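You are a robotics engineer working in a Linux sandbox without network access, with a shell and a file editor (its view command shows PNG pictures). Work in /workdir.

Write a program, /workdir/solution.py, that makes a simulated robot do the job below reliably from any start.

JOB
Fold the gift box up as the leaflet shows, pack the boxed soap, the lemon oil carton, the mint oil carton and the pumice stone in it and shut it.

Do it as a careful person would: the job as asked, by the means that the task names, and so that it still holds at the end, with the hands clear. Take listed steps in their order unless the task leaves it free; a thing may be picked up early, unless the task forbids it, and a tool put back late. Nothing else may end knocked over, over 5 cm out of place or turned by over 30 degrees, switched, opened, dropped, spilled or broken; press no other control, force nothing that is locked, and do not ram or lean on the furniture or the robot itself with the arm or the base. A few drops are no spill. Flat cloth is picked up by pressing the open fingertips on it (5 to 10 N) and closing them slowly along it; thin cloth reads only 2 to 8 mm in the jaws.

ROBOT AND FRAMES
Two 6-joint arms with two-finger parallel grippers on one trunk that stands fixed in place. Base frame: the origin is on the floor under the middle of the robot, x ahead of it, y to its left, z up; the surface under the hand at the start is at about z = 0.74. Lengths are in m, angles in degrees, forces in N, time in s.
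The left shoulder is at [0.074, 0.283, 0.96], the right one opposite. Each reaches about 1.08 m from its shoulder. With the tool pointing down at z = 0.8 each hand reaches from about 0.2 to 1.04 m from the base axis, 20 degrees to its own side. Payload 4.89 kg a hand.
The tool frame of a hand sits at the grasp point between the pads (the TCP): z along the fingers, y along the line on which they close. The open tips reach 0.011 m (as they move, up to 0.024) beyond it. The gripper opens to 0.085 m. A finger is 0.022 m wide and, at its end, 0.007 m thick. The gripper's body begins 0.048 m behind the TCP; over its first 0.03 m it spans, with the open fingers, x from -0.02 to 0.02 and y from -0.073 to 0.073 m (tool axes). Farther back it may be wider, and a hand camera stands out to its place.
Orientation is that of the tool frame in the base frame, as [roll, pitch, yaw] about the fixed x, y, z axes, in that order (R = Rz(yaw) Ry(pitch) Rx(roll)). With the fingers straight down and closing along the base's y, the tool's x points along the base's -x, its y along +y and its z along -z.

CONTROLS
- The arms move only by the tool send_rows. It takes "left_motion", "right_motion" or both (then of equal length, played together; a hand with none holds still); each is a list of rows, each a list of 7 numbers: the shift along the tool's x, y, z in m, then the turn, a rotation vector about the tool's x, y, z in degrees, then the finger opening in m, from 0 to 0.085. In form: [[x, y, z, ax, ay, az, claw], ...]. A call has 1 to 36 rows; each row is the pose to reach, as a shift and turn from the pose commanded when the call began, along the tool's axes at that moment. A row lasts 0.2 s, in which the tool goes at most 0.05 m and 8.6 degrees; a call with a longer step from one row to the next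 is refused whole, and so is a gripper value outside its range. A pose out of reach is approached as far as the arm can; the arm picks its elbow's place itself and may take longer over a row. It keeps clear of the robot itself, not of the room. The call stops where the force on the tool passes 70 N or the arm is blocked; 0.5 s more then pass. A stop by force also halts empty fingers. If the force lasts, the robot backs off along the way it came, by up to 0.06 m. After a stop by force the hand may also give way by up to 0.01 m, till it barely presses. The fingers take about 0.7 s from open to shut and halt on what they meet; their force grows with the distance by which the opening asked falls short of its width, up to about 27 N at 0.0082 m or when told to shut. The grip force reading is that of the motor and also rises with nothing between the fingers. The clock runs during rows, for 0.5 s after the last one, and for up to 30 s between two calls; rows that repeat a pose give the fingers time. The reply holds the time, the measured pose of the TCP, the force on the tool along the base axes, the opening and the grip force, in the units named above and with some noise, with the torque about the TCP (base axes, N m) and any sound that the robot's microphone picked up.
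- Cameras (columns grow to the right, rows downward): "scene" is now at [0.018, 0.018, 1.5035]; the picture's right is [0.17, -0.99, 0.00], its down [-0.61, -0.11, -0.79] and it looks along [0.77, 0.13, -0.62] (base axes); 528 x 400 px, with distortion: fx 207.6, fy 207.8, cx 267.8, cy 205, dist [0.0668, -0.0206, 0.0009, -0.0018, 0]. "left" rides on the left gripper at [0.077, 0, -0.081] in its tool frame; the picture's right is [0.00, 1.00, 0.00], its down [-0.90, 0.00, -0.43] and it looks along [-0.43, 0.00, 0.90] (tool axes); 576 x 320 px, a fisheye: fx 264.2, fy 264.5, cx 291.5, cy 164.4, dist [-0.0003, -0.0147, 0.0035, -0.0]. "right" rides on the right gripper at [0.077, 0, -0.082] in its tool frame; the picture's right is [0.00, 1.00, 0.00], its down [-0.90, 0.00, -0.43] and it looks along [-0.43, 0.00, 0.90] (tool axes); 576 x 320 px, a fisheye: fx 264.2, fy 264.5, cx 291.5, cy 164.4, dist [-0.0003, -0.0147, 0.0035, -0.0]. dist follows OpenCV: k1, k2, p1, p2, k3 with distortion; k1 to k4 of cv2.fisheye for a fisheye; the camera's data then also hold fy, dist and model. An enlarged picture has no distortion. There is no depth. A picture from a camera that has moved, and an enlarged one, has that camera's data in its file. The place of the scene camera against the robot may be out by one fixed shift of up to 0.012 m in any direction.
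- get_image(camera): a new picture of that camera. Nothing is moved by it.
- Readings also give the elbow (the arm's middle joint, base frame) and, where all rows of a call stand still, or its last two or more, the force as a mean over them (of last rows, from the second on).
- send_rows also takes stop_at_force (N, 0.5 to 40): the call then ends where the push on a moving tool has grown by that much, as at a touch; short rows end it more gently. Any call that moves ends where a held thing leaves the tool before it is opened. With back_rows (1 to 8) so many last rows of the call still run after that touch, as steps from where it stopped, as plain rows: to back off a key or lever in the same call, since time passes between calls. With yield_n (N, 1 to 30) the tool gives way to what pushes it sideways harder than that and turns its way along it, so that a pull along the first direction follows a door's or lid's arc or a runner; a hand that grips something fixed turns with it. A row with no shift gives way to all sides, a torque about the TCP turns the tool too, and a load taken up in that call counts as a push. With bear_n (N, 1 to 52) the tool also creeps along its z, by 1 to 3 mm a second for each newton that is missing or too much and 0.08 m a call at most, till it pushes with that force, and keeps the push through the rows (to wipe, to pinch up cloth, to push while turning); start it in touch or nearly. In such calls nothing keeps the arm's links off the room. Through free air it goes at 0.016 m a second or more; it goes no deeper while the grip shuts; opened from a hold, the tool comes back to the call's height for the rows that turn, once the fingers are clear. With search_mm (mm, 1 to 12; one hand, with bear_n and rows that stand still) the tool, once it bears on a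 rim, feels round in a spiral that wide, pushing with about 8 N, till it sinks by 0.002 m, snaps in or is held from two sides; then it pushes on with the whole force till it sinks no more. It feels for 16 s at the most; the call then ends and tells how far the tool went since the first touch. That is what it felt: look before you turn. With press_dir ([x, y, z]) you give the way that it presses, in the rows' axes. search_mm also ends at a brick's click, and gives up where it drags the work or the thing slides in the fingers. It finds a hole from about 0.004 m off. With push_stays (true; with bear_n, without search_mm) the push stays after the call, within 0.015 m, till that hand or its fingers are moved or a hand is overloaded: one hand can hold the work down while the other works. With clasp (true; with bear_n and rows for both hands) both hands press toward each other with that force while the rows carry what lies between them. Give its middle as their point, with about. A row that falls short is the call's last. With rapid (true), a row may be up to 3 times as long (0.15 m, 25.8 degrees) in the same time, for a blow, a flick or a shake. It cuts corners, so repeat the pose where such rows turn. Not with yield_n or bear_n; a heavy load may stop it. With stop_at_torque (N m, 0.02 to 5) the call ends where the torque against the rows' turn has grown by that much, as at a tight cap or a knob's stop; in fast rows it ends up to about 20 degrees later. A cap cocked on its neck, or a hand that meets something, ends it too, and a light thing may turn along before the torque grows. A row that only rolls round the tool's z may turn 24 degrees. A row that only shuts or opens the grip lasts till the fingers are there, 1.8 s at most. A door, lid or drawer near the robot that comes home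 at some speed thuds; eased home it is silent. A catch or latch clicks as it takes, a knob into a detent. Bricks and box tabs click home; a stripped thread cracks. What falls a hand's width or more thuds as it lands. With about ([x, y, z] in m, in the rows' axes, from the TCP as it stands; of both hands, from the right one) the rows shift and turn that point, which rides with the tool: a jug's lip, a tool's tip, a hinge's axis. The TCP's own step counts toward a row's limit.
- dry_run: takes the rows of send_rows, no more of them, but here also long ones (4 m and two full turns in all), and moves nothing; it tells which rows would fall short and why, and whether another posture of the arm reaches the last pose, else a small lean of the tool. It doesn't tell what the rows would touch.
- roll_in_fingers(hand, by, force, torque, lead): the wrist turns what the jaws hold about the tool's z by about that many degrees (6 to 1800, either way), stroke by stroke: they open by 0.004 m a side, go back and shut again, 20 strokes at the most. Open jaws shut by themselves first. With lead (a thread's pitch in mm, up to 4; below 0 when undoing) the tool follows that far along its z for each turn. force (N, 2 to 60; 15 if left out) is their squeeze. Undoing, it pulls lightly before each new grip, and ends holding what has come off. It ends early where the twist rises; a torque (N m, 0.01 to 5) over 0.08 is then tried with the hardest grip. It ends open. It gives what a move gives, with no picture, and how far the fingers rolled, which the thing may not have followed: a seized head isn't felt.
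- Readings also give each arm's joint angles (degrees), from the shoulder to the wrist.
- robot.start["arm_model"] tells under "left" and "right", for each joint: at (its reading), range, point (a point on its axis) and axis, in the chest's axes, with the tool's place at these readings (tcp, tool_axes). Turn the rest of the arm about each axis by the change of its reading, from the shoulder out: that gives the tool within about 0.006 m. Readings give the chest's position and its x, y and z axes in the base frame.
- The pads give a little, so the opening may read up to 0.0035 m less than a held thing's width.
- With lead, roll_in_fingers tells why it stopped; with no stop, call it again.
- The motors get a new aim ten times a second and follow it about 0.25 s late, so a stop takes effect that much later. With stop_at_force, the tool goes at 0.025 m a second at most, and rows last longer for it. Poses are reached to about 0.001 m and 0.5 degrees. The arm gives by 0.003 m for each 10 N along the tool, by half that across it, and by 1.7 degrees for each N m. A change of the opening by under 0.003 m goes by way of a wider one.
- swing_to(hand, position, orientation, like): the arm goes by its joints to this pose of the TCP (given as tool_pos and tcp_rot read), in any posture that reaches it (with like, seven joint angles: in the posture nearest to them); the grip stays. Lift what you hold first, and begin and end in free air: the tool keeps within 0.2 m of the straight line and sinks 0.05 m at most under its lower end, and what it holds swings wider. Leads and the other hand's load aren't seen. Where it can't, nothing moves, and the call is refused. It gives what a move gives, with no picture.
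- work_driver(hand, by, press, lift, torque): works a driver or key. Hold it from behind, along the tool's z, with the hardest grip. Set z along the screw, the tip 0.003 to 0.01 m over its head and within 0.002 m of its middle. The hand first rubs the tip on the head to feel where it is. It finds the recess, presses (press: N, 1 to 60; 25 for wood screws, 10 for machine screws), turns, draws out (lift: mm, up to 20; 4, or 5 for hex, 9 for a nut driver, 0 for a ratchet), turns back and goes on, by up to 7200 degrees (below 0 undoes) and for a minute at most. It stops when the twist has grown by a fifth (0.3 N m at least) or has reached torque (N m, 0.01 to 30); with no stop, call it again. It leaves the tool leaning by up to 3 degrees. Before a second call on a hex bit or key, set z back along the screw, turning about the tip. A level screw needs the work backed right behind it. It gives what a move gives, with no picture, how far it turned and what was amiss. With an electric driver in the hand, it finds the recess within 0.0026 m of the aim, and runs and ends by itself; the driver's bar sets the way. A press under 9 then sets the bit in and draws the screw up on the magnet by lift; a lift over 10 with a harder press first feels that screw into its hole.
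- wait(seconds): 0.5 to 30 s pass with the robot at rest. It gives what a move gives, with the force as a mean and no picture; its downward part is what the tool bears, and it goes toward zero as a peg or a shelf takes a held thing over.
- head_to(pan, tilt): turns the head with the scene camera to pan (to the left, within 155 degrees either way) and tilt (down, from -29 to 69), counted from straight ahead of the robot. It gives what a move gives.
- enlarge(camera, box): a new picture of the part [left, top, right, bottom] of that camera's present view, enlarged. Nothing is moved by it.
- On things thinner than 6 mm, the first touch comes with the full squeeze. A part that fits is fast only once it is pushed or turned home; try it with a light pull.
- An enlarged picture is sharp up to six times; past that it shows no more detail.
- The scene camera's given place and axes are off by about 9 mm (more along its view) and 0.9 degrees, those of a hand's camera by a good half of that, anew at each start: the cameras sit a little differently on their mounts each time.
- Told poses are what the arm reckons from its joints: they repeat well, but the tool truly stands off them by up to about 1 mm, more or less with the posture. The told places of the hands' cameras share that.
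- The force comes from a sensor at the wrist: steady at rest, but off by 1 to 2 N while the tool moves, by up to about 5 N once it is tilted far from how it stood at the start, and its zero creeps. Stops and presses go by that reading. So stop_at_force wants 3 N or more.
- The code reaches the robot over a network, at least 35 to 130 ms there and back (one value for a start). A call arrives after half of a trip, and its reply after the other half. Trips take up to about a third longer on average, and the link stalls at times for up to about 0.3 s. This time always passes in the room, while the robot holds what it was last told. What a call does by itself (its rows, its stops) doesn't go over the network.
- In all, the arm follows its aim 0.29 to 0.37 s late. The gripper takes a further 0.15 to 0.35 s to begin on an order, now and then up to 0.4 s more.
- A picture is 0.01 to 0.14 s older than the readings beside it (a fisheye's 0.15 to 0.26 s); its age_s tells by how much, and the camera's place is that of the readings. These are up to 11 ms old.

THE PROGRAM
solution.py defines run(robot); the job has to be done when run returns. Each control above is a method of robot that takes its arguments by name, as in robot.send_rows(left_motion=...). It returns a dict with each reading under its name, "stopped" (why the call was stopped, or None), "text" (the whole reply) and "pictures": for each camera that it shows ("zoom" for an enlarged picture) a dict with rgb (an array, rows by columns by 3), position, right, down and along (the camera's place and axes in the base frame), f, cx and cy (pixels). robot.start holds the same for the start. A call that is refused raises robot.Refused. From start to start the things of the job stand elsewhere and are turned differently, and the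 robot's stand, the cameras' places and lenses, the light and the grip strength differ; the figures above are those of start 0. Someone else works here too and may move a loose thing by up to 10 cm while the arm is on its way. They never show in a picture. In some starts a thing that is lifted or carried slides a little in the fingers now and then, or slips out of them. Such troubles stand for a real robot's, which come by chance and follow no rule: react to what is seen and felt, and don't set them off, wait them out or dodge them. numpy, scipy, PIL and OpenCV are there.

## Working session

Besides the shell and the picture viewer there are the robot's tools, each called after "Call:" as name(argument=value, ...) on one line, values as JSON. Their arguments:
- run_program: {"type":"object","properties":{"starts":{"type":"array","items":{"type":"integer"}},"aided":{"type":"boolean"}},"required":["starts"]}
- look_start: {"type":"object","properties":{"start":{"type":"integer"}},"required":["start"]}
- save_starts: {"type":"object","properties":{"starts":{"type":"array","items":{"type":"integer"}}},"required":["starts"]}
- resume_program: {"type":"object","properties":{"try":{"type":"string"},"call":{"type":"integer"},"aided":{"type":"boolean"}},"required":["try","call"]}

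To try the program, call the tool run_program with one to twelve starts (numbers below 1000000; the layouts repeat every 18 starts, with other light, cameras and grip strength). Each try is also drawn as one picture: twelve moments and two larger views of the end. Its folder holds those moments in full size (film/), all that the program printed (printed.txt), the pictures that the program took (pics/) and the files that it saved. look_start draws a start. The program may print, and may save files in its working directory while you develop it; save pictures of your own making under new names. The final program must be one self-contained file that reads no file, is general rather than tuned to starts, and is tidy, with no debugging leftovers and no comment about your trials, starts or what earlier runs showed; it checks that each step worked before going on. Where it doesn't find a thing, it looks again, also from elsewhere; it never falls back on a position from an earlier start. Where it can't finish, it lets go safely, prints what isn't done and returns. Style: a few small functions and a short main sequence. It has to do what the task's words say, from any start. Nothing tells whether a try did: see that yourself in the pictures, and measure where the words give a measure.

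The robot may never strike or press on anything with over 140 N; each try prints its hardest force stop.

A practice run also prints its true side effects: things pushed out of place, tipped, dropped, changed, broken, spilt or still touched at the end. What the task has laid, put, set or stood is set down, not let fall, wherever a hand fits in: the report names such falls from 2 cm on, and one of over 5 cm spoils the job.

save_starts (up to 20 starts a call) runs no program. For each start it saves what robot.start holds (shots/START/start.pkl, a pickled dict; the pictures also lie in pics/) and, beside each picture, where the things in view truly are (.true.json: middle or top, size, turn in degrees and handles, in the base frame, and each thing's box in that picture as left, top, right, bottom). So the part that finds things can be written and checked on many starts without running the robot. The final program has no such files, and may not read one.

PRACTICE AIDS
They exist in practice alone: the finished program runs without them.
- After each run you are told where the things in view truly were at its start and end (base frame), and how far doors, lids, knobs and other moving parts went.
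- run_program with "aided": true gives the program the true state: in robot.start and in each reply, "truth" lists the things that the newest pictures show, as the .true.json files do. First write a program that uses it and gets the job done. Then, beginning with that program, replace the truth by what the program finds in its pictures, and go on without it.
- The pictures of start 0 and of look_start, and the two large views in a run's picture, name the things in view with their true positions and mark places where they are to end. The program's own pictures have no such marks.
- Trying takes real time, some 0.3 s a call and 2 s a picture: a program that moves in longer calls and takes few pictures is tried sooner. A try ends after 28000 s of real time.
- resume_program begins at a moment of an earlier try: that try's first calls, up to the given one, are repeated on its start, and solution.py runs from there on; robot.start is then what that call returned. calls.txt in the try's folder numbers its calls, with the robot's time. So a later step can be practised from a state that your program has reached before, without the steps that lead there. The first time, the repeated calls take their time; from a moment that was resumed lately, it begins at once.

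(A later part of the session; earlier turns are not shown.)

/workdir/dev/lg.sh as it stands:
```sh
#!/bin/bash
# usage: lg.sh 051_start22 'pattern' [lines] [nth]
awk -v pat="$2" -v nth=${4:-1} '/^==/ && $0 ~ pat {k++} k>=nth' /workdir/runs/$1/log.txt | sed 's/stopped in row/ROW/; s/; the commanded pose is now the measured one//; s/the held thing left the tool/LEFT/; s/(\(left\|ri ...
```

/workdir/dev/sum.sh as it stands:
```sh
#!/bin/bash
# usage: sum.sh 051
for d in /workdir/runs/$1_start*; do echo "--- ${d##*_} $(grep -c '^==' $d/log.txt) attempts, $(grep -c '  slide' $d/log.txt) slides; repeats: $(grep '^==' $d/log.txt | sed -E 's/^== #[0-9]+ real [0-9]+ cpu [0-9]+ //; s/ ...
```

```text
truly, at the start (base frame, m): gift box middle [0.805, 0.26, 0.741], turned -74.0 degrees; boxed soap middle [0.875, -0.159, 0.762], turned -175.0 degrees; gift box inside top [0.807, 0.26, 0.743], turned -74.0 degrees; lemon oil carton middle [0.873, -0.044, 0.764], turned -95.0 degrees; mint oil carton middle [0.778, -0.046, 0.764], turned -84.0 degrees; pumice stone middle [0.765, -0.161, 0.76], turned -99.0 degrees; gift box inner wall middle [0.668, 0.22, 0.741], turned to 0.0 degrees (shut 90.0, open 0.0); gift box wall top middle [0.691, 0.227, 0.741], turned to -0.0 degrees (shut 90.0, open 0.0); gift box left front ear middle [0.682, 0.342, 0.741], turned to -0.0 degrees (shut 90.0, open 0.0); gift box front wall middle [0.715, 0.234, 0.741], turned to -0.0 degrees (shut 90.0, open 0.0); gift box left side middle [0.774, 0.368, 0.741], turned to 0.0 degrees (shut 90.0, open 0.0); gift box right front ear middle [0.744, 0.125, 0.741], turned to -0.0 degrees (shut 90.0, open 0.0); gift box right side middle [0.836, 0.151, 0.741], turned to 0.0 degrees (shut 90.0, open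 0.0); gift box left back ear middle [0.863, 0.394, 0.741], turned to 0.0 degrees (shut 90.0, open 0.0); gift box back wall middle [0.895, 0.285, 0.741], turned to -0.0 degrees (shut 90.0, open 0.0); goods board middle [0.824, -0.1, 0.744], turned -179.0 degrees
truly, at the end (base frame, m): gift box middle [0.652, 0.208, 0.741], turned 0.0 degrees; goods board middle [0.824, -0.1, 0.744], turned -179.0 degrees; gift box wall top middle [0.652, 0.139, 0.785], turned to 83.1 degrees (shut 90.0, open 0.0); gift box left back ear middle [0.585, 0.277, 0.763], turned to 89.5 degrees (shut 90.0, open 0.0); gift box front wall middle [0.652, 0.136, 0.763], turned to 89.4 degrees (shut 90.0, open 0.0); gift box lid flap middle [0.652, 0.147, 0.768], turned to 89.8 degrees (shut 90.0, open 0.0); gift box inner wall middle [0.652, 0.143, 0.764], turned to 96.1 degrees (shut 90.0, open 0.0); gift box left front ear middle [0.587, 0.14, 0.763], turned to 89.5 degrees (shut 90.0, open 0.0); gift box left lid wing middle [0.565, 0.211, 0.769], turned to 87.3 degrees (shut 90.0, open 0.0); gift box back wall middle [0.653, 0.28, 0.763], turned to 89.7 degrees (shut 90.0, open 0.0); gift box left side middle [0.561, 0.208, 0.763], turned to 89.0 degrees (shut 90.0, open 0.0); gift box lid middle [0.653, 0.213, 0.785], turned to 90.1 degrees (shut 90.0, open 0.0); gift box right lid wing middle [0.74, 0.21, 0.769], turned to 88.9 degrees (shut 90.0, open 0.0); gift box right side middle [0.744, 0.208, 0.763], turned to 89.0 degrees (shut 90.0, open 0.0)
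truly, parts that move: gift box inner wall turns from 90 (shut) to 0 (open) degrees: 0 at the start, 0 to 107.3 on the way, 96.1 at the end; gift box wall top turns from 90 (shut) to 0 (open) degrees: -0 at the start, -0 to 96.8 on the way, 83.1 at the end; gift box left front ear turns from 90 (shut) to 0 (open) degrees: -0 at the start, -18.9 to 149.1 on the way, 89.5 at the end; gift box front wall turns from 90 (shut) to 0 (open) degrees: -0 at the start, -0 to 92.1 on the way, 89.4 at the end; gift box left side turns from 90 (shut) to 0 (open) degrees: 0 at the start, 0 to 143 on the way, 89 at the end; gift box right front ear turns from 90 (shut) to 0 (open) degrees: -0 at the start, -26.1 to 145.8 on the way, 89.5 at the end; gift box right side turns from 90 (shut) to 0 (open) degrees: 0 at the start, 0 to 145.6 on the way, 89 at the end; gift box left back ear turns from 90 (shut) to 0 (open) degrees: 0 at the start, -18.9 to 147.5 on the way, 89.5 at the end
The box is folded, packed and shut.
last: press the lid home real 1587

start 34: the program ran to its end; ended at 863 s after 346 calls; force stops 0; side effects: none; picture: runs/059_start34/film.png
truly, at the start (base frame, m): gift box middle [0.853, 0.216, 0.741], turned 103.0 degrees; boxed soap middle [0.853, -0.051, 0.762], turned -38.0 degrees; gift box inside top [0.852, 0.215, 0.743], turned 103.0 degrees; lemon oil carton middle [0.776, -0.137, 0.764], turned 42.0 degrees; mint oil carton middle [0.846, -0.2, 0.764], turned 53.0 degrees; pumice stone middle [0.934, -0.125, 0.76], turned 38.0 degrees; gift box lid flap middle [0.596, 0.155, 0.741], turned to 0.0 degrees (shut 90.0, open 0.0); gift box right lid wing middle [0.65, 0.274, 0.741], turned to 0.0 degrees (shut 90.0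, open 0.0); gift box lid middle [0.677, 0.174, 0.741], turned to 0.0 degrees (shut 90.0, open 0.0); gift box right back ear middle [0.737, 0.304, 0.741], turned to 0.0 degrees (shut 90.0, open 0.0); gift box left lid wing middle [0.698, 0.073, 0.741], turned to 0.0 degrees (shut 90.0, open 0.0); gift box back wall middle [0.763, 0.194, 0.741], turned to -0.0 degrees (shut 90.0, open 0.0); goods board middle [0.85, -0.129, 0.744], turned -42.0 degrees; gift box left back ear middle [0.789, 0.085, 0.741], turned to 0.0 degrees (shut 90.0, open 0.0); gift box right side middle [0.827, 0.326, 0.741], turned to 0.0 degrees (shut 90.0, open 0.0)
truly, at the end (base frame, m): gift box middle [0.667, 0.245, 0.741], turned -1.0 degrees; boxed soap middle [0.811, -0.061, 0.762], turned -28.0 degrees; gift box inside top [0.667, 0.246, 0.743], turned -1.0 degrees; lemon oil carton middle [0.751, -0.159, 0.764], turned 52.0 degrees; mint oil carton middle [0.831, -0.209, 0.764], turned 63.0 degrees; pumice stone middle [0.905, -0.119, 0.76], turned 48.0 degrees; goods board middle [0.822, -0.139, 0.744], turned -32.0 degrees; gift box left lid wing middle [0.567, 0.43, 0.742], turned to 0.0 degrees (shut 90.0, open 0.0); gift box inner wall middle [0.665, 0.137, 0.802], turned to 0.3 degrees (shut 90.0, open 0.0); gift box wall top middle [0.665, 0.145, 0.779], turned to 18.0 degrees (shut 90.0, open 0.0); gift box left back ear middle [0.596, 0.316, 0.767], turned to 84.8 degrees (shut 90.0, open 0.0); gift box right front ear middle [0.735, 0.172, 0.768], turned to 83.1 degrees (shut 90.0, open 0.0); gift box front wall middle [0.666, 0.16, 0.759], turned to 51.9 degrees (shut 90.0, open 0.0); gift box lid flap middle [0.671, 0.509, 0.742], turned to -0.0 degrees (shut 90.0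, open 0.0); gift box lid middle [0.67, 0.426, 0.742], turned to -0.1 degrees (shut 90.0, open 0.0); gift box left side middle [0.571, 0.246, 0.763], turned to 78.8 degrees (shut 90.0, open 0.0)
truly, parts that move: gift box lid flap turns from 90 (shut) to 0 (open) degrees: 0 at the start, 0 to 0 on the way, -0 at the end; gift box right lid wing turns from 90 (shut) to 0 (open) degrees: 0 at the start, 0 to 0.1 on the way, 0.1 at the end; gift box lid turns from 90 (shut) to 0 (open) degrees: 0 at the start, -0.2 to 0.1 on the way, -0.1 at the end; gift box right back ear turns from 90 (shut) to 0 (open) degrees: 0 at the start, -26.7 to 158.1 on the way, 82.4 at the end; gift box left lid wing turns from 90 (shut) to 0 (open) degrees: 0 at the start, 0 to 0.1 on the way, 0 at the end; gift box back wall turns from 90 (shut) to 0 (open) degrees: -0 at the start, -0 to 8.7 on the way, 0.1 at the end; gift box left back ear turns from 90 (shut) to 0 (open) degrees: 0 at the start, -25.2 to 150.4 on the way, 84.8 at the end; gift box right side turns from 90 (shut) to 0 (open) degrees: 0 at the start, 0 to 145.8 on the way, 79 at the end
roll the inner wall in: the inner wall stuck
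roll the inner wall in: the inner wall stuck
Stopped: could not roll the inner wall in.  Not done: roll the inner wall in, fold the left wing, fold the rig
last: roll the inner wall in real 1608

start 35: the program ran to its end; ended at 726 s after 300 calls; force stops 0; side effects: none; picture: runs/059_start35/film.png
truly, at the start (base frame, m): gift box middle [0.741, 0.317, 0.741], turned 26.0 degrees; boxed soap middle [0.869, -0.082, 0.762], turned -106.0 degrees; gift box inside top [0.74, 0.318, 0.743], turned 26.0 degrees; lemon oil carton middle [0.76, -0.043, 0.764], turned -26.0 degrees; mint oil carton middle [0.728, -0.132, 0.764], turned -15.0 degrees; pumice stone middle [0.831, -0.185, 0.76], turned -30.0 degrees; gift box left side middle [0.639, 0.267, 0.741], turned to 0.0 degrees (shut 90.0, open 0.0); gift box left back ear middle [0.599, 0.351, 0.741], turned to 0.0 degrees (shut 90.0, open 0.0); gift box left front ear middle [0.681, 0.181, 0.741], turned to -0.0 degrees (shut 90.0, open 0.0); gift box back wall middle [0.7, 0.4, 0.741], turned to -0.0 degrees (shut 90.0, open 0.0); gift box left lid wing middle [0.568, 0.437, 0.741], turned to 0.0 degrees (shut 90.0, open 0.0); gift box front wall middle [0.782, 0.233, 0.741], turned to -0.0 degrees (shut 90.0, open 0.0); gift box lid middle [0.662, 0.48, 0.741], turned to -0.0 degrees (shut 90.0, open 0.0); gift box wall top middle [0.793, 0.21, 0.741], turned to -0.0 degrees (shut 90.0, open 0.0); gift box inner wall middle [0.803, 0.188, 0.741], turned to 0.0 degrees (shut 90.0, open 0.0); gift box right side middle [0.843, 0.366, 0.741], turned to 0.0 degrees (shut 90.0, open 0.0)
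truly, at the end (base frame, m): gift box middle [0.662, 0.247, 0.741], turned -2.0 degrees; boxed soap middle [0.869, -0.082, 0.762], turned -106.0 degrees; gift box inside top [0.662, 0.249, 0.743], turned -2.0 degrees; lemon oil carton middle [0.76, -0.043, 0.764], turned -26.0 degrees; mint oil carton middle [0.728, -0.132, 0.764], turned -15.0 degrees; pumice stone middle [0.831, -0.185, 0.76], turned -30.0 degrees; goods board middle [0.795, -0.109, 0.744], turned -110.0 degrees; gift box left lid wing middle [0.567, 0.435, 0.742], turned to -0.0 degrees (shut 90.0, open 0.0); gift box wall top middle [0.658, 0.148, 0.779], turned to 14.6 degrees (shut 90.0, open 0.0); gift box inner wall middle [0.659, 0.164, 0.794], turned to 77.7 degrees (shut 90.0, open 0.0); gift box left back ear middle [0.595, 0.32, 0.766], turned to 85.0 degrees (shut 90.0, open 0.0); gift box right front ear middle [0.727, 0.173, 0.766], turned to 83.7 degrees (shut 90.0, open 0.0); gift box front wall middle [0.659, 0.163, 0.759], turned to 52.9 degrees (shut 90.0, open 0.0); gift box lid flap middle [0.674, 0.512, 0.742], turned to -0.0 degrees (shut 90.0, open 0.0); gift box lid middle [0.67, 0.428, 0.742], turned to -0.0 degrees (shut 90.0, open 0.0); gift box left side middle [0.568, 0.251, 0.763], turned to 83.3 degrees (shut 90.0, open 0.0)
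truly, parts that move: gift box left side turns from 90 (shut) to 0 (open) degrees: 0 at the start, 0 to 144.2 on the way, 83.3 at the end; gift box left back ear turns from 90 (shut) to 0 (open) degrees: 0 at the start, -22.3 to 147.5 on the way, 85 at the end; gift box left front ear turns from 90 (shut) to 0 (open) degrees: -0 at the start, -22.3 to 148.8 on the way, 85.9 at the end; gift box back wall turns from 90 (shut) to 0 (open) degrees: -0 at the start, -0.1 to 2.5 on the way, 0 at the end; gift box left lid wing turns from 90 (shut) to 0 (open) degrees: 0 at the start, 0 to 0 on the way, -0 at the end; gift box front wall turns from 90 (shut) to 0 (open) degrees: -0 at the start, -0 to 92.7 on the way, 52.9 at the end; gift box lid turns from 90 (shut) to 0 (open) degrees: -0 at the start, -0 to -0 on the way, -0 at the end; gift box wall top turns from 90 (shut) to 0 (open) degrees: -0 at the start, -0 to 95.1 on the way, 14.6 at the end
roll the inner wall in: the inner wall stuck
roll the inner wall in: the inner wall stuck
roll the inner wall in: the inner wall stuck
roll the inner wall in: the inner wall stuck
roll the inner wall in: the inner wall stuck
Stopped: could not roll the inner wall in.  Not done: roll the inner wall in, fold the left wing, fold the rig
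last: roll the inner wall in real 1539

start 39: the program ran to its end; ended at 1094 s after 466 calls; force stops 0; side effects: none; picture: runs/059_start39/film.png
truly, at the start (base frame, m): gift box middle [0.826, 0.244, 0.741], turned 27.0 degrees; boxed soap middle [0.876, -0.166, 0.762], turned 161.0 degrees; gift box inside top [0.826, 0.245, 0.743], turned 27.0 degrees; lemon oil carton middle [0.922, -0.06, 0.764], turned -119.0 degrees; mint oil carton middle [0.835, -0.023, 0.764], turned -108.0 degrees; pumice stone middle [0.775, -0.122, 0.76], turned -123.0 degrees; gift box left back ear middle [0.684, 0.276, 0.741], turned to 0.0 degrees (shut 90.0, open 0.0); gift box left lid wing middle [0.652, 0.362, 0.741], turned to 0.0 degrees (shut 90.0, open 0.0); gift box left side middle [0.725, 0.193, 0.741], turned to 0.0 degrees (shut 90.0, open 0.0); gift box back wall middle [0.785, 0.327, 0.741], turned to -0.0 degrees (shut 90.0, open 0.0); gift box lid middle [0.745, 0.406, 0.741], turned to -0.0 degrees (shut 90.0, open 0.0); gift box lid flap middle [0.707, 0.48, 0.741], turned to 0.0 degrees (shut 90.0, open 0.0); gift box left front ear middle [0.768, 0.108, 0.741], turned to -0.0 degrees (shut 90.0, open 0.0); gift box front wall middle [0.868, 0.16, 0.741], turned to -0.0 degrees (shut 90.0, open 0.0); goods board middle [0.854, -0.091, 0.744], turned 157.0 degrees; gift box right lid wing middle [0.836, 0.454, 0.741], turned to 0.0 degrees (shut 90.0, open 0.0)
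truly, at the end (base frame, m): gift box middle [0.758, 0.165, 0.741], turned -1.0 degrees; goods board middle [0.854, -0.091, 0.744], turned 157.0 degrees; gift box wall top middle [0.757, 0.097, 0.785], turned to 81.2 degrees (shut 90.0, open 0.0); gift box left back ear middle [0.692, 0.235, 0.763], turned to 89.4 degrees (shut 90.0, open 0.0); gift box left front ear middle [0.692, 0.098, 0.763], turned to 89.5 degrees (shut 90.0, open 0.0); gift box front wall middle [0.757, 0.093, 0.763], turned to 89.4 degrees (shut 90.0, open 0.0); gift box inner wall middle [0.757, 0.1, 0.764], turned to 97.8 degrees (shut 90.0, open 0.0); gift box lid flap middle [0.757, 0.104, 0.768], turned to 88.2 degrees (shut 90.0, open 0.0); gift box back wall middle [0.759, 0.237, 0.763], turned to 88.2 degrees (shut 90.0, open 0.0); gift box left lid wing middle [0.671, 0.17, 0.769], turned to 87.6 degrees (shut 90.0, open 0.0); gift box left side middle [0.666, 0.167, 0.763], turned to 89.0 degrees (shut 90.0, open 0.0); gift box lid middle [0.758, 0.171, 0.785], turned to 91.5 degrees (shut 90.0, open 0.0); gift box right lid wing middle [0.846, 0.167, 0.769], turned to 88.3 degrees (shut 90.0, open 0.0); gift box right side middle [0.85, 0.164, 0.763], turned to 89.0 degrees (shut 90.0, open 0.0)
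truly, parts that move: gift box left back ear turns from 90 (shut) to 0 (open) degrees: 0 at the start, -27.7 to 149.5 on the way, 89.4 at the end; gift box left lid wing turns from 90 (shut) to 0 (open) degrees: 0 at the start, 0 to 155.5 on the way, 87.6 at the end; gift box left side turns from 90 (shut) to 0 (open) degrees: 0 at the start, 0 to 146.3 on the way, 89 at the end; gift box back wall turns from 90 (shut) to 0 (open) degrees: -0 at the start, -0.2 to 90.6 on the way, 88.2 at the end; gift box lid turns from 90 (shut) to 0 (open) degrees: -0 at the start, -0.1 to 91.5 on the way, 91.5 at the end; gift box lid flap turns from 90 (shut) to 0 (open) degrees: 0 at the start, -0.1 to 108.5 on the way, 88.2 at the end; gift box left front ear turns from 90 (shut) to 0 (open) degrees: -0 at the start, -27.8 to 145.1 on the way, 89.5 at the end; gift box front wall turns from 90 (shut) to 0 (open) degrees: -0 at the start, -0 to 92.1 on the way, 89.4 at the end
roll the inner wall in: the inner wall stuck
roll the inner wall in: the inner wall stuck
roll the inner wall in: the inner wall stuck
The box is folded, packed and shut.
last: press the lid home real 1972

start 49: the program ran to its end; ended at 876 s after 357 calls; force stops 0; side effects: none; picture: runs/059_start49/film.png
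truly, at the start (base frame, m): gift box middle [0.739, 0.205, 0.741], turned -79.0 degrees; boxed soap middle [0.951, -0.003, 0.762], turned -88.0 degrees; gift box inside top [0.74, 0.205, 0.743], turned -79.0 degrees; lemon oil carton middle [0.837, 0.001, 0.764], turned -8.0 degrees; mint oil carton middle [0.833, -0.094, 0.764], turned 3.0 degrees; pumice stone middle [0.948, -0.113, 0.76], turned -12.0 degrees; gift box front wall middle [0.647, 0.187, 0.741], turned to -0.0 degrees (shut 90.0, open 0.0); gift box left front ear middle [0.624, 0.298, 0.741], turned to -0.0 degrees (shut 90.0, open 0.0); gift box left side middle [0.717, 0.316, 0.741], turned to 0.0 degrees (shut 90.0, open 0.0); gift box wall top middle [0.623, 0.183, 0.741], turned to -0.0 degrees (shut 90.0, open 0.0); gift box inner wall middle [0.599, 0.178, 0.741], turned to -0.0 degrees (shut 90.0, open 0.0); gift box left back ear middle [0.808, 0.333, 0.741], turned to 0.0 degrees (shut 90.0, open 0.0); gift box back wall middle [0.83, 0.222, 0.741], turned to -0.0 degrees (shut 90.0, open 0.0); gift box right front ear middle [0.666, 0.076, 0.741], turned to -0.0 degrees (shut 90.0, open 0.0); gift box right side middle [0.76, 0.094, 0.741], turned to 0.0 degrees (shut 90.0, open 0.0); gift box right back ear middle [0.851, 0.111, 0.741], turned to 0.0 degrees (shut 90.0, open 0.0)
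truly, at the end (base frame, m): gift box middle [0.67, 0.135, 0.741], turned -1.0 degrees; gift box wall top middle [0.67, 0.066, 0.785], turned to 85.3 degrees (shut 90.0, open 0.0); gift box left front ear middle [0.605, 0.067, 0.763], turned to 89.5 degrees (shut 90.0, open 0.0); gift box front wall middle [0.67, 0.063, 0.763], turned to 89.3 degrees (shut 90.0, open 0.0); gift box lid flap middle [0.67, 0.074, 0.769], turned to 87.1 degrees (shut 90.0, open 0.0); gift box inner wall middle [0.67, 0.07, 0.764], turned to 93.7 degrees (shut 90.0, open 0.0); gift box back wall middle [0.671, 0.207, 0.763], turned to 86.9 degrees (shut 90.0, open 0.0); gift box left lid wing middle [0.583, 0.14, 0.769], turned to 87.3 degrees (shut 90.0, open 0.0); gift box left side middle [0.578, 0.136, 0.763], turned to 89.0 degrees (shut 90.0, open 0.0); gift box lid middle [0.67, 0.142, 0.785], turned to 92.2 degrees (shut 90.0, open 0.0); goods board middle [0.89, -0.051, 0.744], turned -92.0 degrees; gift box right lid wing middle [0.758, 0.138, 0.769], turned to 88.8 degrees (shut 90.0, open 0.0); gift box right side middle [0.762, 0.134, 0.763], turned to 89.0 degrees (shut 90.0, open 0.0)
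truly, parts that move: gift box front wall turns from 90 (shut) to 0 (open) degrees: -0 at the start, -0 to 92.6 on the way, 89.3 at the end; gift box left front ear turns from 90 (shut) to 0 (open) degrees: -0 at the start, -19 to 144.4 on the way, 89.5 at the end; gift box left side turns from 90 (shut) to 0 (open) degrees: 0 at the start, 0 to 143 on the way, 89 at the end; gift box wall top turns from 90 (shut) to 0 (open) degrees: -0 at the start, -0.3 to 97.9 on the way, 85.3 at the end; gift box inner wall turns from 90 (shut) to 0 (open) degrees: -0 at the start, -0.4 to 109.3 on the way, 93.7 at the end; gift box left back ear turns from 90 (shut) to 0 (open) degrees: 0 at the start, -19 to 145.1 on the way, 89.3 at the end; gift box back wall turns from 90 (shut) to 0 (open) degrees: -0 at the start, -0.5 to 90.6 on the way, 86.9 at the end; gift box right front ear turns from 90 (shut) to 0 (open) degrees: -0 at the start, -24 to 147 on the way, 89.5 at the end
The box is folded, packed and shut.
last: press the lid home real 1609

start 50: the program ran to its end; ended at 737 s after 305 calls; force stops 0; side effects: none; picture: runs/059_start50/film.png
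truly, at the start (base frame, m): gift box middle [0.857, 0.196, 0.741], turned 64.0 degrees; boxed soap middle [0.809, -0.174, 0.762], turned 44.0 degrees; gift box inside top [0.855, 0.197, 0.743], turned 64.0 degrees; lemon oil carton middle [0.883, -0.263, 0.764], turned 124.0 degrees; mint oil carton middle [0.956, -0.202, 0.764], turned 135.0 degrees; pumice stone middle [0.894, -0.104, 0.76], turned 120.0 degrees; gift box lid flap middle [0.619, 0.312, 0.741], turned to 0.0 degrees (shut 90.0, open 0.0); gift box left lid wing middle [0.646, 0.184, 0.741], turned to 0.0 degrees (shut 90.0, open 0.0); gift box lid middle [0.694, 0.276, 0.741], turned to 0.0 degrees (shut 90.0, open 0.0); gift box back wall middle [0.773, 0.237, 0.741], turned to -0.0 degrees (shut 90.0, open 0.0); gift box left back ear middle [0.724, 0.135, 0.741], turned to 0.0 degrees (shut 90.0, open 0.0); gift box right lid wing middle [0.737, 0.369, 0.741], turned to 0.0 degrees (shut 90.0, open 0.0); gift box right back ear middle [0.823, 0.338, 0.741], turned to 0.0 degrees (shut 90.0, open 0.0); gift box left side middle [0.807, 0.094, 0.741], turned to 0.0 degrees (shut 90.0, open 0.0); gift box right side middle [0.906, 0.298, 0.741], turned to 0.0 degrees (shut 90.0, open 0.0)
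truly, at the end (base frame, m): gift box middle [0.666, 0.217, 0.741], turned -1.0 degrees; boxed soap middle [0.809, -0.174, 0.762], turned 44.0 degrees; gift box inside top [0.666, 0.218, 0.743], turned -1.0 degrees; lemon oil carton middle [0.883, -0.263, 0.764], turned 124.0 degrees; mint oil carton middle [0.956, -0.202, 0.764], turned 135.0 degrees; pumice stone middle [0.894, -0.104, 0.76], turned 120.0 degrees; gift box left lid wing middle [0.565, 0.402, 0.742], turned to 0.0 degrees (shut 90.0, open 0.0); gift box inner wall middle [0.664, 0.126, 0.802], turned to 1.3 degrees (shut 90.0, open 0.0); goods board middle [0.886, -0.189, 0.744], turned 40.0 degrees; gift box wall top middle [0.664, 0.119, 0.779], turned to 52.8 degrees (shut 90.0, open 0.0); gift box left back ear middle [0.596, 0.288, 0.766], turned to 84.2 degrees (shut 90.0, open 0.0); gift box lid flap middle [0.67, 0.481, 0.742], turned to -0.0 degrees (shut 90.0, open 0.0); gift box right front ear middle [0.732, 0.145, 0.767], turned to 84.4 degrees (shut 90.0, open 0.0); gift box front wall middle [0.664, 0.132, 0.759], turned to 52.2 degrees (shut 90.0, open 0.0); gift box lid middle [0.669, 0.398, 0.742], turned to -0.1 degrees (shut 90.0, open 0.0); gift box left side middle [0.571, 0.218, 0.763], turned to 81.4 degrees (shut 90.0, open 0.0)
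truly, parts that move: gift box lid flap turns from 90 (shut) to 0 (open) degrees: 0 at the start, 0 to 0 on the way, -0 at the end; gift box left lid wing turns from 90 (shut) to 0 (open) degrees: 0 at the start, 0 to 0 on the way, 0 at the end; gift box lid turns from 90 (shut) to 0 (open) degrees: 0 at the start, -0.1 to 0 on the way, -0.1 at the end; gift box back wall turns from 90 (shut) to 0 (open) degrees: -0 at the start, -0 to 0.2 on the way, 0.1 at the end; gift box left back ear turns from 90 (shut) to 0 (open) degrees: 0 at the start, -19.5 to 146.3 on the way, 84.2 at the end; gift box right lid wing turns from 90 (shut) to 0 (open) degrees: 0 at the start, 0 to 0 on the way, -0 at the end; gift box right back ear turns from 90 (shut) to 0 (open) degrees: 0 at the start, -23.3 to 145.5 on the way, 82.1 at the end; gift box left side turns from 90 (shut) to 0 (open) degrees: 0 at the start, 0 to 143.1 on the way, 81.4 at the end
roll the inner wall in: the inner wall stuck
roll the inner wall in: the inner wall stuck
roll the inner wall in: the inner wall stuck
roll the inner wall in: the inner wall stuck
roll the inner wall in: the inner wall stuck
Stopped: could not roll the inner wall in.  Not done: roll the inner wall in, fold the left wing, fold the rig
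last: roll the inner wall in real 1530

start 51: the program ran to its end; ended at 892 s after 338 calls; force stops 0; side effects: none; picture: runs/059_start51/film.png
truly, at the start (base frame, m): gift box middle [0.805, 0.26, 0.741], turned -74.0 degrees; boxed soap middle [0.875, -0.159, 0.762], turned -175.0 degrees; gift box inside top [0.807, 0.26, 0.743], turned -74.0 degrees; lemon oil carton middle [0.873, -0.044, 0.764], turned -95.0 degrees; mint oil carton middle [0.778, -0.046, 0.764], turned -84.0 degrees; pumice stone middle [0.765, -0.161, 0.76], turned -99.0 degrees; gift box inner wall middle [0.668, 0.22, 0.741], turned to 0.0 degrees (shut 90.0, open 0.0); gift box left front ear middle [0.682, 0.342, 0.741], turned to -0.0 degrees (shut 90.0, open 0.0); gift box wall top middle [0.691, 0.227, 0.741], turned to -0.0 degrees (shut 90.0, open 0.0); gift box front wall middle [0.715, 0.234, 0.741], turned to -0.0 degrees (shut 90.0, open 0.0); gift box left side middle [0.774, 0.368, 0.741], turned to 0.0 degrees (shut 90.0, open 0.0); gift box right front ear middle [0.744, 0.125, 0.741], turned to -0.0 degrees (shut 90.0, open 0.0); gift box right side middle [0.836, 0.151, 0.741], turned to 0.0 degrees (shut 90.0, open 0.0); gift box left back ear middle [0.863, 0.394, 0.741], turned to 0.0 degrees (shut 90.0, open 0.0); gift box back wall middle [0.895, 0.285, 0.741], turned to -0.0 degrees (shut 90.0, open 0.0); goods board middle [0.824, -0.1, 0.744], turned -179.0 degrees
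truly, at the end (base frame, m): gift box middle [0.652, 0.208, 0.741], turned 0.0 degrees; goods board middle [0.824, -0.1, 0.744], turned -179.0 degrees; gift box left back ear middle [0.585, 0.277, 0.763], turned to 89.3 degrees (shut 90.0, open 0.0); gift box wall top middle [0.652, 0.14, 0.785], turned to 84.6 degrees (shut 90.0, open 0.0); gift box front wall middle [0.652, 0.137, 0.763], turned to 89.3 degrees (shut 90.0, open 0.0); gift box lid flap middle [0.652, 0.148, 0.769], turned to 87.6 degrees (shut 90.0, open 0.0); gift box inner wall middle [0.652, 0.144, 0.764], turned to 94.5 degrees (shut 90.0, open 0.0); gift box left front ear middle [0.587, 0.141, 0.763], turned to 89.5 degrees (shut 90.0, open 0.0); gift box left lid wing middle [0.565, 0.213, 0.769], turned to 87.8 degrees (shut 90.0, open 0.0); gift box back wall middle [0.653, 0.281, 0.763], turned to 87.4 degrees (shut 90.0, open 0.0); gift box left side middle [0.56, 0.209, 0.763], turned to 88.9 degrees (shut 90.0, open 0.0); gift box lid middle [0.652, 0.215, 0.786], turned to 91.7 degrees (shut 90.0, open 0.0); gift box right lid wing middle [0.739, 0.212, 0.769], turned to 89.6 degrees (shut 90.0, open 0.0); gift box right side middle [0.744, 0.208, 0.763], turned to 88.9 degrees (shut 90.0, open 0.0)
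truly, parts that move: gift box inner wall turns from 90 (shut) to 0 (open) degrees: 0 at the start, 0 to 109 on the way, 94.5 at the end; gift box left front ear turns from 90 (shut) to 0 (open) degrees: -0 at the start, -27.9 to 146 on the way, 89.5 at the end; gift box wall top turns from 90 (shut) to 0 (open) degrees: -0 at the start, -0 to 97.9 on the way, 84.6 at the end; gift box front wall turns from 90 (shut) to 0 (open) degrees: -0 at the start, -0 to 91.6 on the way, 89.3 at the end; gift box left side turns from 90 (shut) to 0 (open) degrees: 0 at the start, 0 to 146.2 on the way, 88.9 at the end; gift box right front ear turns from 90 (shut) to 0 (open) degrees: -0 at the start, -31 to 147.4 on the way, 89.5 at the end; gift box right side turns from 90 (shut) to 0 (open) degrees: 0 at the start, 0 to 147.5 on the way, 88.9 at the end; gift box left back ear turns from 90 (shut) to 0 (open) degrees: 0 at the start, -27.8 to 145.9 on the way, 89.3 at the end
The box is folded, packed and shut.
last: press the lid home real 1699

start 52: the program ran to its end; ended at 1047 s after 431 calls; force stops 0; side effects: none; picture: runs/059_start52/film.png
truly, at the start (base frame, m): gift box middle [0.853, 0.216, 0.741], turned 103.0 degrees; boxed soap middle [0.853, -0.051, 0.762], turned -38.0 degrees; gift box inside top [0.852, 0.215, 0.743], turned 103.0 degrees; lemon oil carton middle [0.776, -0.137, 0.764], turned 42.0 degrees; mint oil carton middle [0.846, -0.2, 0.764], turned 53.0 degrees; pumice stone middle [0.934, -0.125, 0.76], turned 38.0 degrees; gift box lid flap middle [0.596, 0.155, 0.741], turned to 0.0 degrees (shut 90.0, open 0.0); gift box right lid wing middle [0.65, 0.274, 0.741], turned to 0.0 degrees (shut 90.0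, open 0.0); gift box lid middle [0.677, 0.174, 0.741], turned to 0.0 degrees (shut 90.0, open 0.0); gift box right back ear middle [0.737, 0.304, 0.741], turned to 0.0 degrees (shut 90.0, open 0.0); gift box left lid wing middle [0.698, 0.073, 0.741], turned to 0.0 degrees (shut 90.0, open 0.0); gift box back wall middle [0.763, 0.194, 0.741], turned to -0.0 degrees (shut 90.0, open 0.0); gift box left back ear middle [0.789, 0.085, 0.741], turned to 0.0 degrees (shut 90.0, open 0.0); gift box right side middle [0.827, 0.326, 0.741], turned to 0.0 degrees (shut 90.0, open 0.0); gift box left side middle [0.879, 0.106, 0.741], turned to 0.0 degrees (shut 90.0, open 0.0); goods board middle [0.85, -0.129, 0.744], turned -42.0 degrees
truly, at the end (base frame, m): gift box middle [0.659, 0.112, 0.741], turned 1.0 degrees; gift box wall top middle [0.66, 0.044, 0.785], turned to 83.6 degrees (shut 90.0, open 0.0); gift box left back ear middle [0.591, 0.18, 0.763], turned to 89.4 degrees (shut 90.0, open 0.0); gift box left front ear middle [0.595, 0.043, 0.763], turned to 89.5 degrees (shut 90.0, open 0.0); gift box front wall middle [0.66, 0.04, 0.763], turned to 89.3 degrees (shut 90.0, open 0.0); gift box lid flap middle [0.66, 0.051, 0.768], turned to 88.7 degrees (shut 90.0, open 0.0); gift box inner wall middle [0.66, 0.048, 0.764], turned to 95.4 degrees (shut 90.0, open 0.0); goods board middle [0.818, -0.14, 0.744], turned -30.0 degrees; gift box back wall middle [0.658, 0.184, 0.763], turned to 88.7 degrees (shut 90.0, open 0.0); gift box left lid wing middle [0.571, 0.114, 0.769], turned to 87.3 degrees (shut 90.0, open 0.0); gift box left side middle [0.567, 0.111, 0.763], turned to 89.0 degrees (shut 90.0, open 0.0); gift box lid middle [0.659, 0.118, 0.785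], turned to 91.1 degrees (shut 90.0, open 0.0); gift box right lid wing middle [0.747, 0.117, 0.769], turned to 87.8 degrees (shut 90.0, open 0.0); gift box right side middle [0.751, 0.114, 0.763], turned to 89.0 degrees (shut 90.0, open 0.0)
truly, parts that move: gift box lid flap turns from 90 (shut) to 0 (open) degrees: 0 at the start, 0 to 104.8 on the way, 88.7 at the end; gift box right lid wing turns from 90 (shut) to 0 (open) degrees: 0 at the start, 0 to 155.3 on the way, 87.8 at the end; gift box lid turns from 90 (shut) to 0 (open) degrees: 0 at the start, -0.2 to 91.1 on the way, 91.1 at the end; gift box right back ear turns from 90 (shut) to 0 (open) degrees: 0 at the start, -26.9 to 144.3 on the way, 89.4 at the end; gift box left lid wing turns from 90 (shut) to 0 (open) degrees: 0 at the start, -0.5 to 154.4 on the way, 87.3 at the end; gift box back wall turns from 90 (shut) to 0 (open) degrees: -0 at the start, -0.3 to 90.6 on the way, 88.7 at the end; gift box left back ear turns from 90 (shut) to 0 (open) degrees: 0 at the start, -23.3 to 144.4 on the way, 89.4 at the end; gift box right side turns from 90 (shut) to 0 (open) degrees: 0 at the start, 0 to 145.9 on the way, 89 at the end
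The box is folded, packed and shut.
last: press the lid home real 1927

start 53: the program ran to its end; ended at 1058 s after 437 calls; force stops 0; side effects: none; picture: runs/059_start53/film.png
truly, at the start (base frame, m): gift box middle [0.741, 0.317, 0.741], turned 26.0 degrees; boxed soap middle [0.869, -0.082, 0.762], turned -106.0 degrees; gift box inside top [0.74, 0.318, 0.743], turned 26.0 degrees; lemon oil carton middle [0.76, -0.043, 0.764], turned -26.0 degrees; mint oil carton middle [0.728, -0.132, 0.764], turned -15.0 degrees; pumice stone middle [0.831, -0.185, 0.76], turned -30.0 degrees; gift box left back ear middle [0.599, 0.351, 0.741], turned to 0.0 degrees (shut 90.0, open 0.0); gift box left side middle [0.639, 0.267, 0.741], turned to 0.0 degrees (shut 90.0, open 0.0); gift box back wall middle [0.7, 0.4, 0.741], turned to -0.0 degrees (shut 90.0, open 0.0); gift box left lid wing middle [0.568, 0.437, 0.741], turned to 0.0 degrees (shut 90.0, open 0.0); gift box lid middle [0.662, 0.48, 0.741], turned to -0.0 degrees (shut 90.0, open 0.0); gift box left front ear middle [0.681, 0.181, 0.741], turned to -0.0 degrees (shut 90.0, open 0.0); gift box front wall middle [0.782, 0.233, 0.741], turned to -0.0 degrees (shut 90.0, open 0.0); gift box wall top middle [0.793, 0.21, 0.741], turned to -0.0 degrees (shut 90.0, open 0.0); gift box right back ear middle [0.802, 0.449, 0.741], turned to 0.0 degrees (shut 90.0, open 0.0); gift box right side middle [0.843, 0.366, 0.741], turned to 0.0 degrees (shut 90.0, open 0.0)
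truly, at the end (base frame, m): gift box middle [0.654, 0.212, 0.741], turned -1.0 degrees; goods board middle [0.795, -0.109, 0.744], turned -110.0 degrees; gift box wall top middle [0.653, 0.144, 0.785], turned to 84.2 degrees (shut 90.0, open 0.0); gift box front wall middle [0.653, 0.14, 0.763], turned to 89.3 degrees (shut 90.0, open 0.0); gift box inner wall middle [0.653, 0.148, 0.764], turned to 94.8 degrees (shut 90.0, open 0.0); gift box lid flap middle [0.653, 0.152, 0.768], turned to 86.5 degrees (shut 90.0, open 0.0); gift box left front ear middle [0.588, 0.145, 0.763], turned to 89.5 degrees (shut 90.0, open 0.0); gift box left lid wing middle [0.567, 0.219, 0.768], turned to 87.3 degrees (shut 90.0, open 0.0); gift box left side middle [0.563, 0.214, 0.763], turned to 89.1 degrees (shut 90.0, open 0.0); gift box back wall middle [0.656, 0.285, 0.763], turned to 87.0 degrees (shut 90.0, open 0.0); gift box lid middle [0.655, 0.219, 0.785], turned to 92.9 degrees (shut 90.0, open 0.0); gift box right lid wing middle [0.742, 0.215, 0.768], turned to 88.3 degrees (shut 90.0, open 0.0); gift box right side middle [0.746, 0.21, 0.763], turned to 89.1 degrees (shut 90.0, open 0.0)
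truly, parts that move: gift box left back ear turns from 90 (shut) to 0 (open) degrees: 0 at the start, -22.1 to 146.2 on the way, 89.3 at the end; gift box left side turns from 90 (shut) to 0 (open) degrees: 0 at the start, 0 to 144.2 on the way, 89.1 at the end; gift box back wall turns from 90 (shut) to 0 (open) degrees: -0 at the start, -0.4 to 90.6 on the way, 87 at the end; gift box left lid wing turns from 90 (shut) to 0 (open) degrees: 0 at the start, 0 to 154.7 on the way, 87.3 at the end; gift box lid turns from 90 (shut) to 0 (open) degrees: -0 at the start, -0.4 to 92.9 on the way, 92.9 at the end; gift box left front ear turns from 90 (shut) to 0 (open) degrees: -0 at the start, -22.1 to 147.7 on the way, 89.5 at the end; gift box front wall turns from 90 (shut) to 0 (open) degrees: -0 at the start, -0 to 92.2 on the way, 89.3 at the end; gift box wall top turns from 90 (shut) to 0 (open) degrees: -0 at the start, -0 to 95.5 on the way, 84.2 at the end
roll the inner wall in: the inner wall stuck
roll the inner wall in: the inner wall stuck
roll the inner wall in: the inner wall stuck
The box is folded, packed and shut.
last: press the lid home real 1911
```

```bash
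cd /workdir; cp -r src dev/src_059; dev/sum.sh 059 1; for s in 19 28 32 33 34 35 39 49 50 51 52 53; do echo "-- $s: $(grep -B1 '^==.*roll the inner' runs/059_start$s/log.txt | head -1 | sed 's/.*at/at/' | cut -c1-50)"; dev/lg.sh 059_start$s 'roll the inner' 14 | tail -n +9 | cut -c1-110 | sed 's/^#[0-9]* [0-9]*s//'; done
```

```text
--- start19 18 attempts, 8 slides; repeats: 
      1 !! The box is folded, packed and shut.
--- start28 19 attempts, 2 slides; repeats:  2 roll the inner wall in;
      1 !! The box is folded, packed and shut.
--- start32 18 attempts, 3 slides; repeats: 
      1 !! The box is folded, packed and shut.
--- start33 18 attempts, 1 slides; repeats: 
      1 !! The box is folded, packed and shut.
--- start34 12 attempts, 7 slides; repeats:  5 roll the inner wall in;
      1 !! Stopped: could not roll the inner wall in.  Not done: roll the inner wall in, fold the left wing, fold the right wing, fold the
--- start35 12 attempts, 1 slides; repeats:  5 roll the inner wall in;
      1 !! Stopped: could not roll the inner wall in.  Not done: roll the inner wall in, fold the left wing, fold the right wing, fold the
--- start39 21 attempts, 4 slides; repeats:  4 roll the inner wall in;
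      1 !! The box is folded, packed and shut.
--- start49 18 attempts, 2 slides; repeats: 
      1 !! The box is folded, packed and shut.
--- start50 12 attempts, 1 slides; repeats:  5 roll the inner wall in;
      1 !! Stopped: could not roll the inner wall in.  Not done: roll the inner wall in, fold the left wing, fold the right wing, fold the
--- start51 18 attempts, 1 slides; repeats: 
      1 !! The box is folded, packed and shut.
--- start52 18 attempts, 8 slides; repeats: 
      1 !! The box is folded, packed and shut.
--- start53 21 attempts, 1 slides; repeats:  4 roll the inner wall in;
      1 !! The box is folded, packed and shut.
-- 19: at 684.9 114.5 -75.3 err 0.9 0.5 -0.3 fit 0.97 fro
 n13 r -0.2 -62.5 55.4 w40.9 F 0.3 -2.4 3.9   fro=92 rim=50 inn=13 ls=82 rs=81
 n9 r -0.2 -51.2 58.4 w21.7 F -0.4 -1.4 3.8   fro=92 rim=55 inn=10 ls=82 rs=81
 n15 r -0.2 -50.9 46.9 w20.8 F -0.0 -0.5 12.2   fro=91 rim=77 inn=10 ls=87 rs=87
 n12 r 0.4 -61.4 37.3 w45.3 F -1.3 -0.9 4.5   fro=91 rim=84 inn=11 ls=89 rs=89
 n22 r -0.2 -61.3 7.6 w25.7 F -0.6 2.8 6.3   fro=89 rim=98 inn=59 ls=91 rs=91
 n4 r -0.5 -67.5 5.9 w9.3 F 0.6 -6.5 6.4   fro=90 rim=71 inn=110 ls=88 rs=88
-- 28: at 728.0 196.7 -90.1 err -0.0 -0.3 -0.1 fit 0.96 f
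 n13 l 0.2 -62.3 56.0 w41.3 F -0.5 -2.3 5.5   fro=93 rim=47 inn=13 ls=80 rs=81
 n9 l 0.2 -52.2 59.2 w20.8 F 0.7 -1.6 3.7   fro=92 rim=53 inn=10 ls=81 rs=81
 n15 l 0.1 -50.5 47.3 w21.1 F -0.9 0.6 11.9   fro=91 rim=72 inn=14 ls=85 rs=85
 n12 l -0.2 -62.0 37.8 w44.6 F -0.1 -0.4 6.9   fro=91 rim=85 inn=10 ls=89 rs=88
 n22 l 0.4 -57.5 17.7 w35.6 F -0.8 6.7 25.4   fro=89 rim=98 inn=58 ls=91 rs=91
 n4 l 0.4 -57.6 15.8 w35.6 F -0.1 12.7 20.2   fro=88 rim=98 inn=59 ls=91 rs=91
-- 32: at 674.3 172.8 -104.8 err 0.3 0.8 0.2 fit 0.96 fro
 n13 l -0.6 -62.3 55.3 w42.8 F -0.2 -1.4 5.8   fro=92 rim=49 inn=13 ls=84 rs=82
 n9 l -0.1 -52.2 58.5 w22.4 F 0.2 -1.6 3.6   fro=91 rim=54 inn=10 ls=84 rs=82
 n15 l -0.2 -51.4 46.9 w20.8 F -0.5 -0.4 11.9   fro=91 rim=77 inn=10 ls=87 rs=87
 n12 l -0.3 -61.3 37.6 w45.6 F -1.7 -0.0 6.3   fro=91 rim=85 inn=10 ls=88 rs=88
 n22 l 0.1 -57.6 14.8 w32.0 F -0.6 1.4 0.7 ROW 18 : LEFT  fro=88 rim=97 inn=48 ls=90 rs=90
 n4 l -0.5 -60.5 11.2 w24.8 F -0.3 1.6 1.6 ROW 4 : LEFT  fro=88 rim=95 inn=59 ls=90 rs=90
-- 33: at 652.2 231.2 -1.1 err -0.8 1.2 -0.1 fit 0.95 fro
 n13 r 1.0 -62.7 56.0 w41.2 F 0.3 -0.7 5.3   fro=92 rim=48 inn=13 ls=82 rs=82
 n9 r 1.0 -52.4 58.8 w20.7 F 0.4 -1.6 3.4   fro=91 rim=51 inn=10 ls=82 rs=82
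 n15 r 1.1 -50.8 48.2 w21.2 F -1.6 0.7 12.3   fro=91 rim=70 inn=12 ls=85 rs=85
 n11 r -0.2 -62.7 36.3 w45.5 F 0.6 1.1 6.5   fro=91 rim=87 inn=11 ls=89 rs=89
 n22 r -0.9 -62.0 4.8 w25.3 F -2.6 4.0 5.6   fro=89 rim=97 inn=61 ls=90 rs=90
 n4 r 0.3 -68.5 3.1 w9.2 F -2.6 -7.4 5.4   fro=90 rim=73 inn=107 ls=88 rs=88
-- 34: at 656.3 222.6 -0.5 err -0.7 -2.4 -0.5 fit 0.91 fr
 n13 r 1.0 -61.8 57.3 w43.2 F 0.5 -0.1 6.5   fro=92 rim=38 inn=13 ls=81 rs=81
 n9 r 1.1 -52.3 58.0 w22.4 F 0.5 -2.5 2.2   fro=93 rim=42 inn=10 ls=81 rs=81
 n15 r 1.1 -50.9 49.0 w22.4 F -1.5 -0.4 12.9   fro=92 rim=58 inn=10 ls=82 rs=82
 n11 r -0.2 -61.3 37.2 w49.1 F 1.7 1.4 6.1   fro=84 rim=70 inn=10 ls=84 rs=84
 n22 r -0.1 -58.6 10.6 w45.6 F -0.3 -0.2 3.1 ROW 21 : LEFT  fro=86 rim=83 inn=7 ls=88 rs=88
 n1 r -0.1 -61.9 10.2 w45.2 F -0.0 1.1 3.8   fro=83 rim=84 inn=7 ls=87 rs=87
-- 35: at 655.8 222.2 -1.1 err -1.2 0.2 -0.1 fit 0.93 fro
 n13 r 0.4 -61.7 57.0 w41.8 F 0.1 -1.7 5.8   fro=93 rim=44 inn=13 ls=82 rs=80
 n9 r 0.5 -52.4 57.7 w22.0 F 0.3 -2.9 2.9   fro=93 rim=48 inn=10 ls=82 rs=80
 n15 r 0.6 -51.8 50.1 w20.5 F -1.0 -2.7 13.3   fro=92 rim=62 inn=7 ls=82 rs=82
 n11 r -0.7 -60.3 36.6 w47.7 F 1.2 0.9 6.6   fro=82 rim=74 inn=10 ls=83 rs=83
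 n22 r -0.9 -57.7 36.5 w44.3 F 0.8 -3.1 3.3 ROW 5 : LEFT  fro=91 rim=66 inn=6 ls=85 rs=85
 n17 r 1.8 -61.4 21.8 w36.3 F -0.8 -4.4 22.4   fro=89 rim=75 inn=10 ls=85 rs=85
-- 39: at 780.4 177.8 -59.8 err 0.4 1.8 0.2 fit 0.93 fro=
 n13 r 0.1 -62.7 56.3 w42.2 F 0.4 -1.6 4.5   fro=92 rim=47 inn=13 ls=81 rs=82
 n9 r 0.4 -52.8 57.1 w22.1 F 1.2 -3.2 3.0   fro=92 rim=50 inn=9 ls=81 rs=82
 n15 r 0.2 -51.3 50.0 w22.8 F 1.0 -0.1 13.2   fro=92 rim=61 inn=11 ls=82 rs=83
 n11 r 0.1 -60.9 36.9 w49.3 F 0.2 1.5 5.8   fro=82 rim=75 inn=9 ls=85 rs=85
 n22 r -0.4 -62.2 7.7 w43.5 F -0.4 1.1 7.2   fro=86 rim=93 inn=6 ls=89 rs=89
 n4 r -0.4 -62.9 5.6 w43.5 F -0.4 1.4 6.1   fro=85 rim=94 inn=6 ls=89 rs=89
-- 49: at 674.4 197.5 -74.1 err 0.4 -0.5 -0.1 fit 0.96 fr
 n13 r 0.0 -62.7 56.2 w40.9 F 0.4 -1.7 4.2   fro=93 rim=48 inn=13 ls=80 rs=81
 n9 r 0.3 -51.9 59.2 w20.8 F 0.1 -0.9 3.8   fro=92 rim=52 inn=10 ls=81 rs=81
 n15 r -0.2 -50.8 48.5 w21.5 F 0.7 -0.0 12.7   fro=91 rim=70 inn=11 ls=85 rs=85
 n11 r 0.3 -61.3 36.5 w46.5 F -0.0 1.4 6.1   fro=88 rim=88 inn=9 ls=89 rs=89
 n22 r -0.4 -57.1 16.1 w37.6 F -0.3 10.4 19.8   fro=88 rim=98 inn=60 ls=90 rs=90
 n4 r -0.3 -57.2 14.2 w37.6 F -0.5 13.8 16.3   fro=88 rim=98 inn=60 ls=90 rs=90
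-- 50: at 655.3 201.1 -0.6 err -1.7 1.1 -0.6 fit 0.87 fro
 n13 r 1.1 -62.0 56.4 w42.8 F -0.1 -2.3 4.9   fro=93 rim=45 inn=13 ls=80 rs=82
 n9 r 0.7 -52.0 58.0 w22.0 F 0.9 -2.7 2.7   fro=92 rim=50 inn=10 ls=80 rs=81
 n15 r 0.8 -50.7 49.4 w22.8 F -0.4 0.2 13.2   fro=92 rim=64 inn=11 ls=83 rs=83
 n11 r -0.3 -62.0 36.8 w50.0 F 0.3 1.2 6.3   fro=81 rim=77 inn=9 ls=85 rs=85
 n22 r -0.2 -61.6 6.5 w54.3 F -0.8 2.3 5.5   fro=85 rim=96 inn=7 ls=90 rs=90
 n4 r -0.0 -62.7 6.4 w52.8 F 0.5 2.4 5.2   fro=84 rim=96 inn=7 ls=90 rs=90
-- 51: at 659.0 229.6 -0.6 err 1.0 0.6 0.4 fit 0.94 fro=4
 n13 r 0.0 -62.3 55.9 w42.0 F 0.1 -0.7 4.5   fro=92 rim=49 inn=13 ls=83 rs=83
 n9 r -0.2 -51.7 58.9 w21.6 F 1.2 -0.3 4.7   fro=91 rim=53 inn=10 ls=83 rs=83
 n15 r 0.2 -51.6 46.0 w21.6 F -0.3 -0.5 12.1   fro=91 rim=79 inn=9 ls=87 rs=87
 n12 r -0.6 -61.9 35.6 w44.9 F 1.0 0.2 4.0   fro=91 rim=88 inn=10 ls=89 rs=89
 n22 r 0.1 -61.1 8.0 w26.4 F 1.3 1.0 7.4   fro=90 rim=98 inn=57 ls=90 rs=90
 n4 r -0.2 -62.9 6.5 w23.6 F -0.7 -0.1 6.5   fro=88 rim=93 inn=66 ls=90 rs=90
-- 52: at 656.4 223.1 -0.7 err -1.6 2.1 0.3 fit 0.95 fro=
 n13 r 0.4 -62.3 56.6 w41.3 F 1.5 -0.9 5.3   fro=92 rim=48 inn=13 ls=82 rs=82
 n9 r 0.4 -51.9 58.6 w21.3 F 1.1 -1.0 3.8   fro=91 rim=53 inn=10 ls=82 rs=82
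 n15 r 0.5 -51.3 47.4 w21.3 F 0.1 -0.2 12.3   fro=91 rim=72 inn=13 ls=86 rs=86
 n11 r -0.1 -60.8 36.8 w45.1 F 1.6 0.5 6.6   fro=91 rim=84 inn=10 ls=89 rs=89
 n22 r 0.2 -62.0 6.4 w25.9 F 0.5 -1.8 6.2   fro=90 rim=97 inn=59 ls=91 rs=91
 n4 r 0.1 -64.3 5.0 w21.3 F 0.1 -5.1 5.5   fro=89 rim=84 inn=80 ls=89 rs=89
-- 53: at 656.8 226.6 -1.4 err -0.2 2.6 -0.4 fit 0.95 fro
 n13 r 0.3 -61.5 55.9 w42.5 F 0.5 -1.0 5.8   fro=92 rim=46 inn=13 ls=82 rs=82
 n9 r 0.0 -52.0 58.2 w22.1 F 0.9 -2.8 2.7   fro=92 rim=50 inn=10 ls=82 rs=82
 n15 r 0.1 -51.0 50.3 w22.1 F -1.5 -1.6 13.5   fro=92 rim=60 inn=13 ls=83 rs=83
 n11 r -0.2 -60.8 37.0 w48.0 F -0.7 2.2 5.8   fro=82 rim=78 inn=10 ls=85 rs=85
 n22 r 1.5 -62.3 9.0 w43.9 F 3.1 -0.7 10.5   fro=89 rim=86 inn=7 ls=88 rs=88
 n4 r 1.6 -62.7 6.9 w43.9 F 2.0 0.8 8.6   fro=88 rim=86 inn=7 ls=88 rs=88
```

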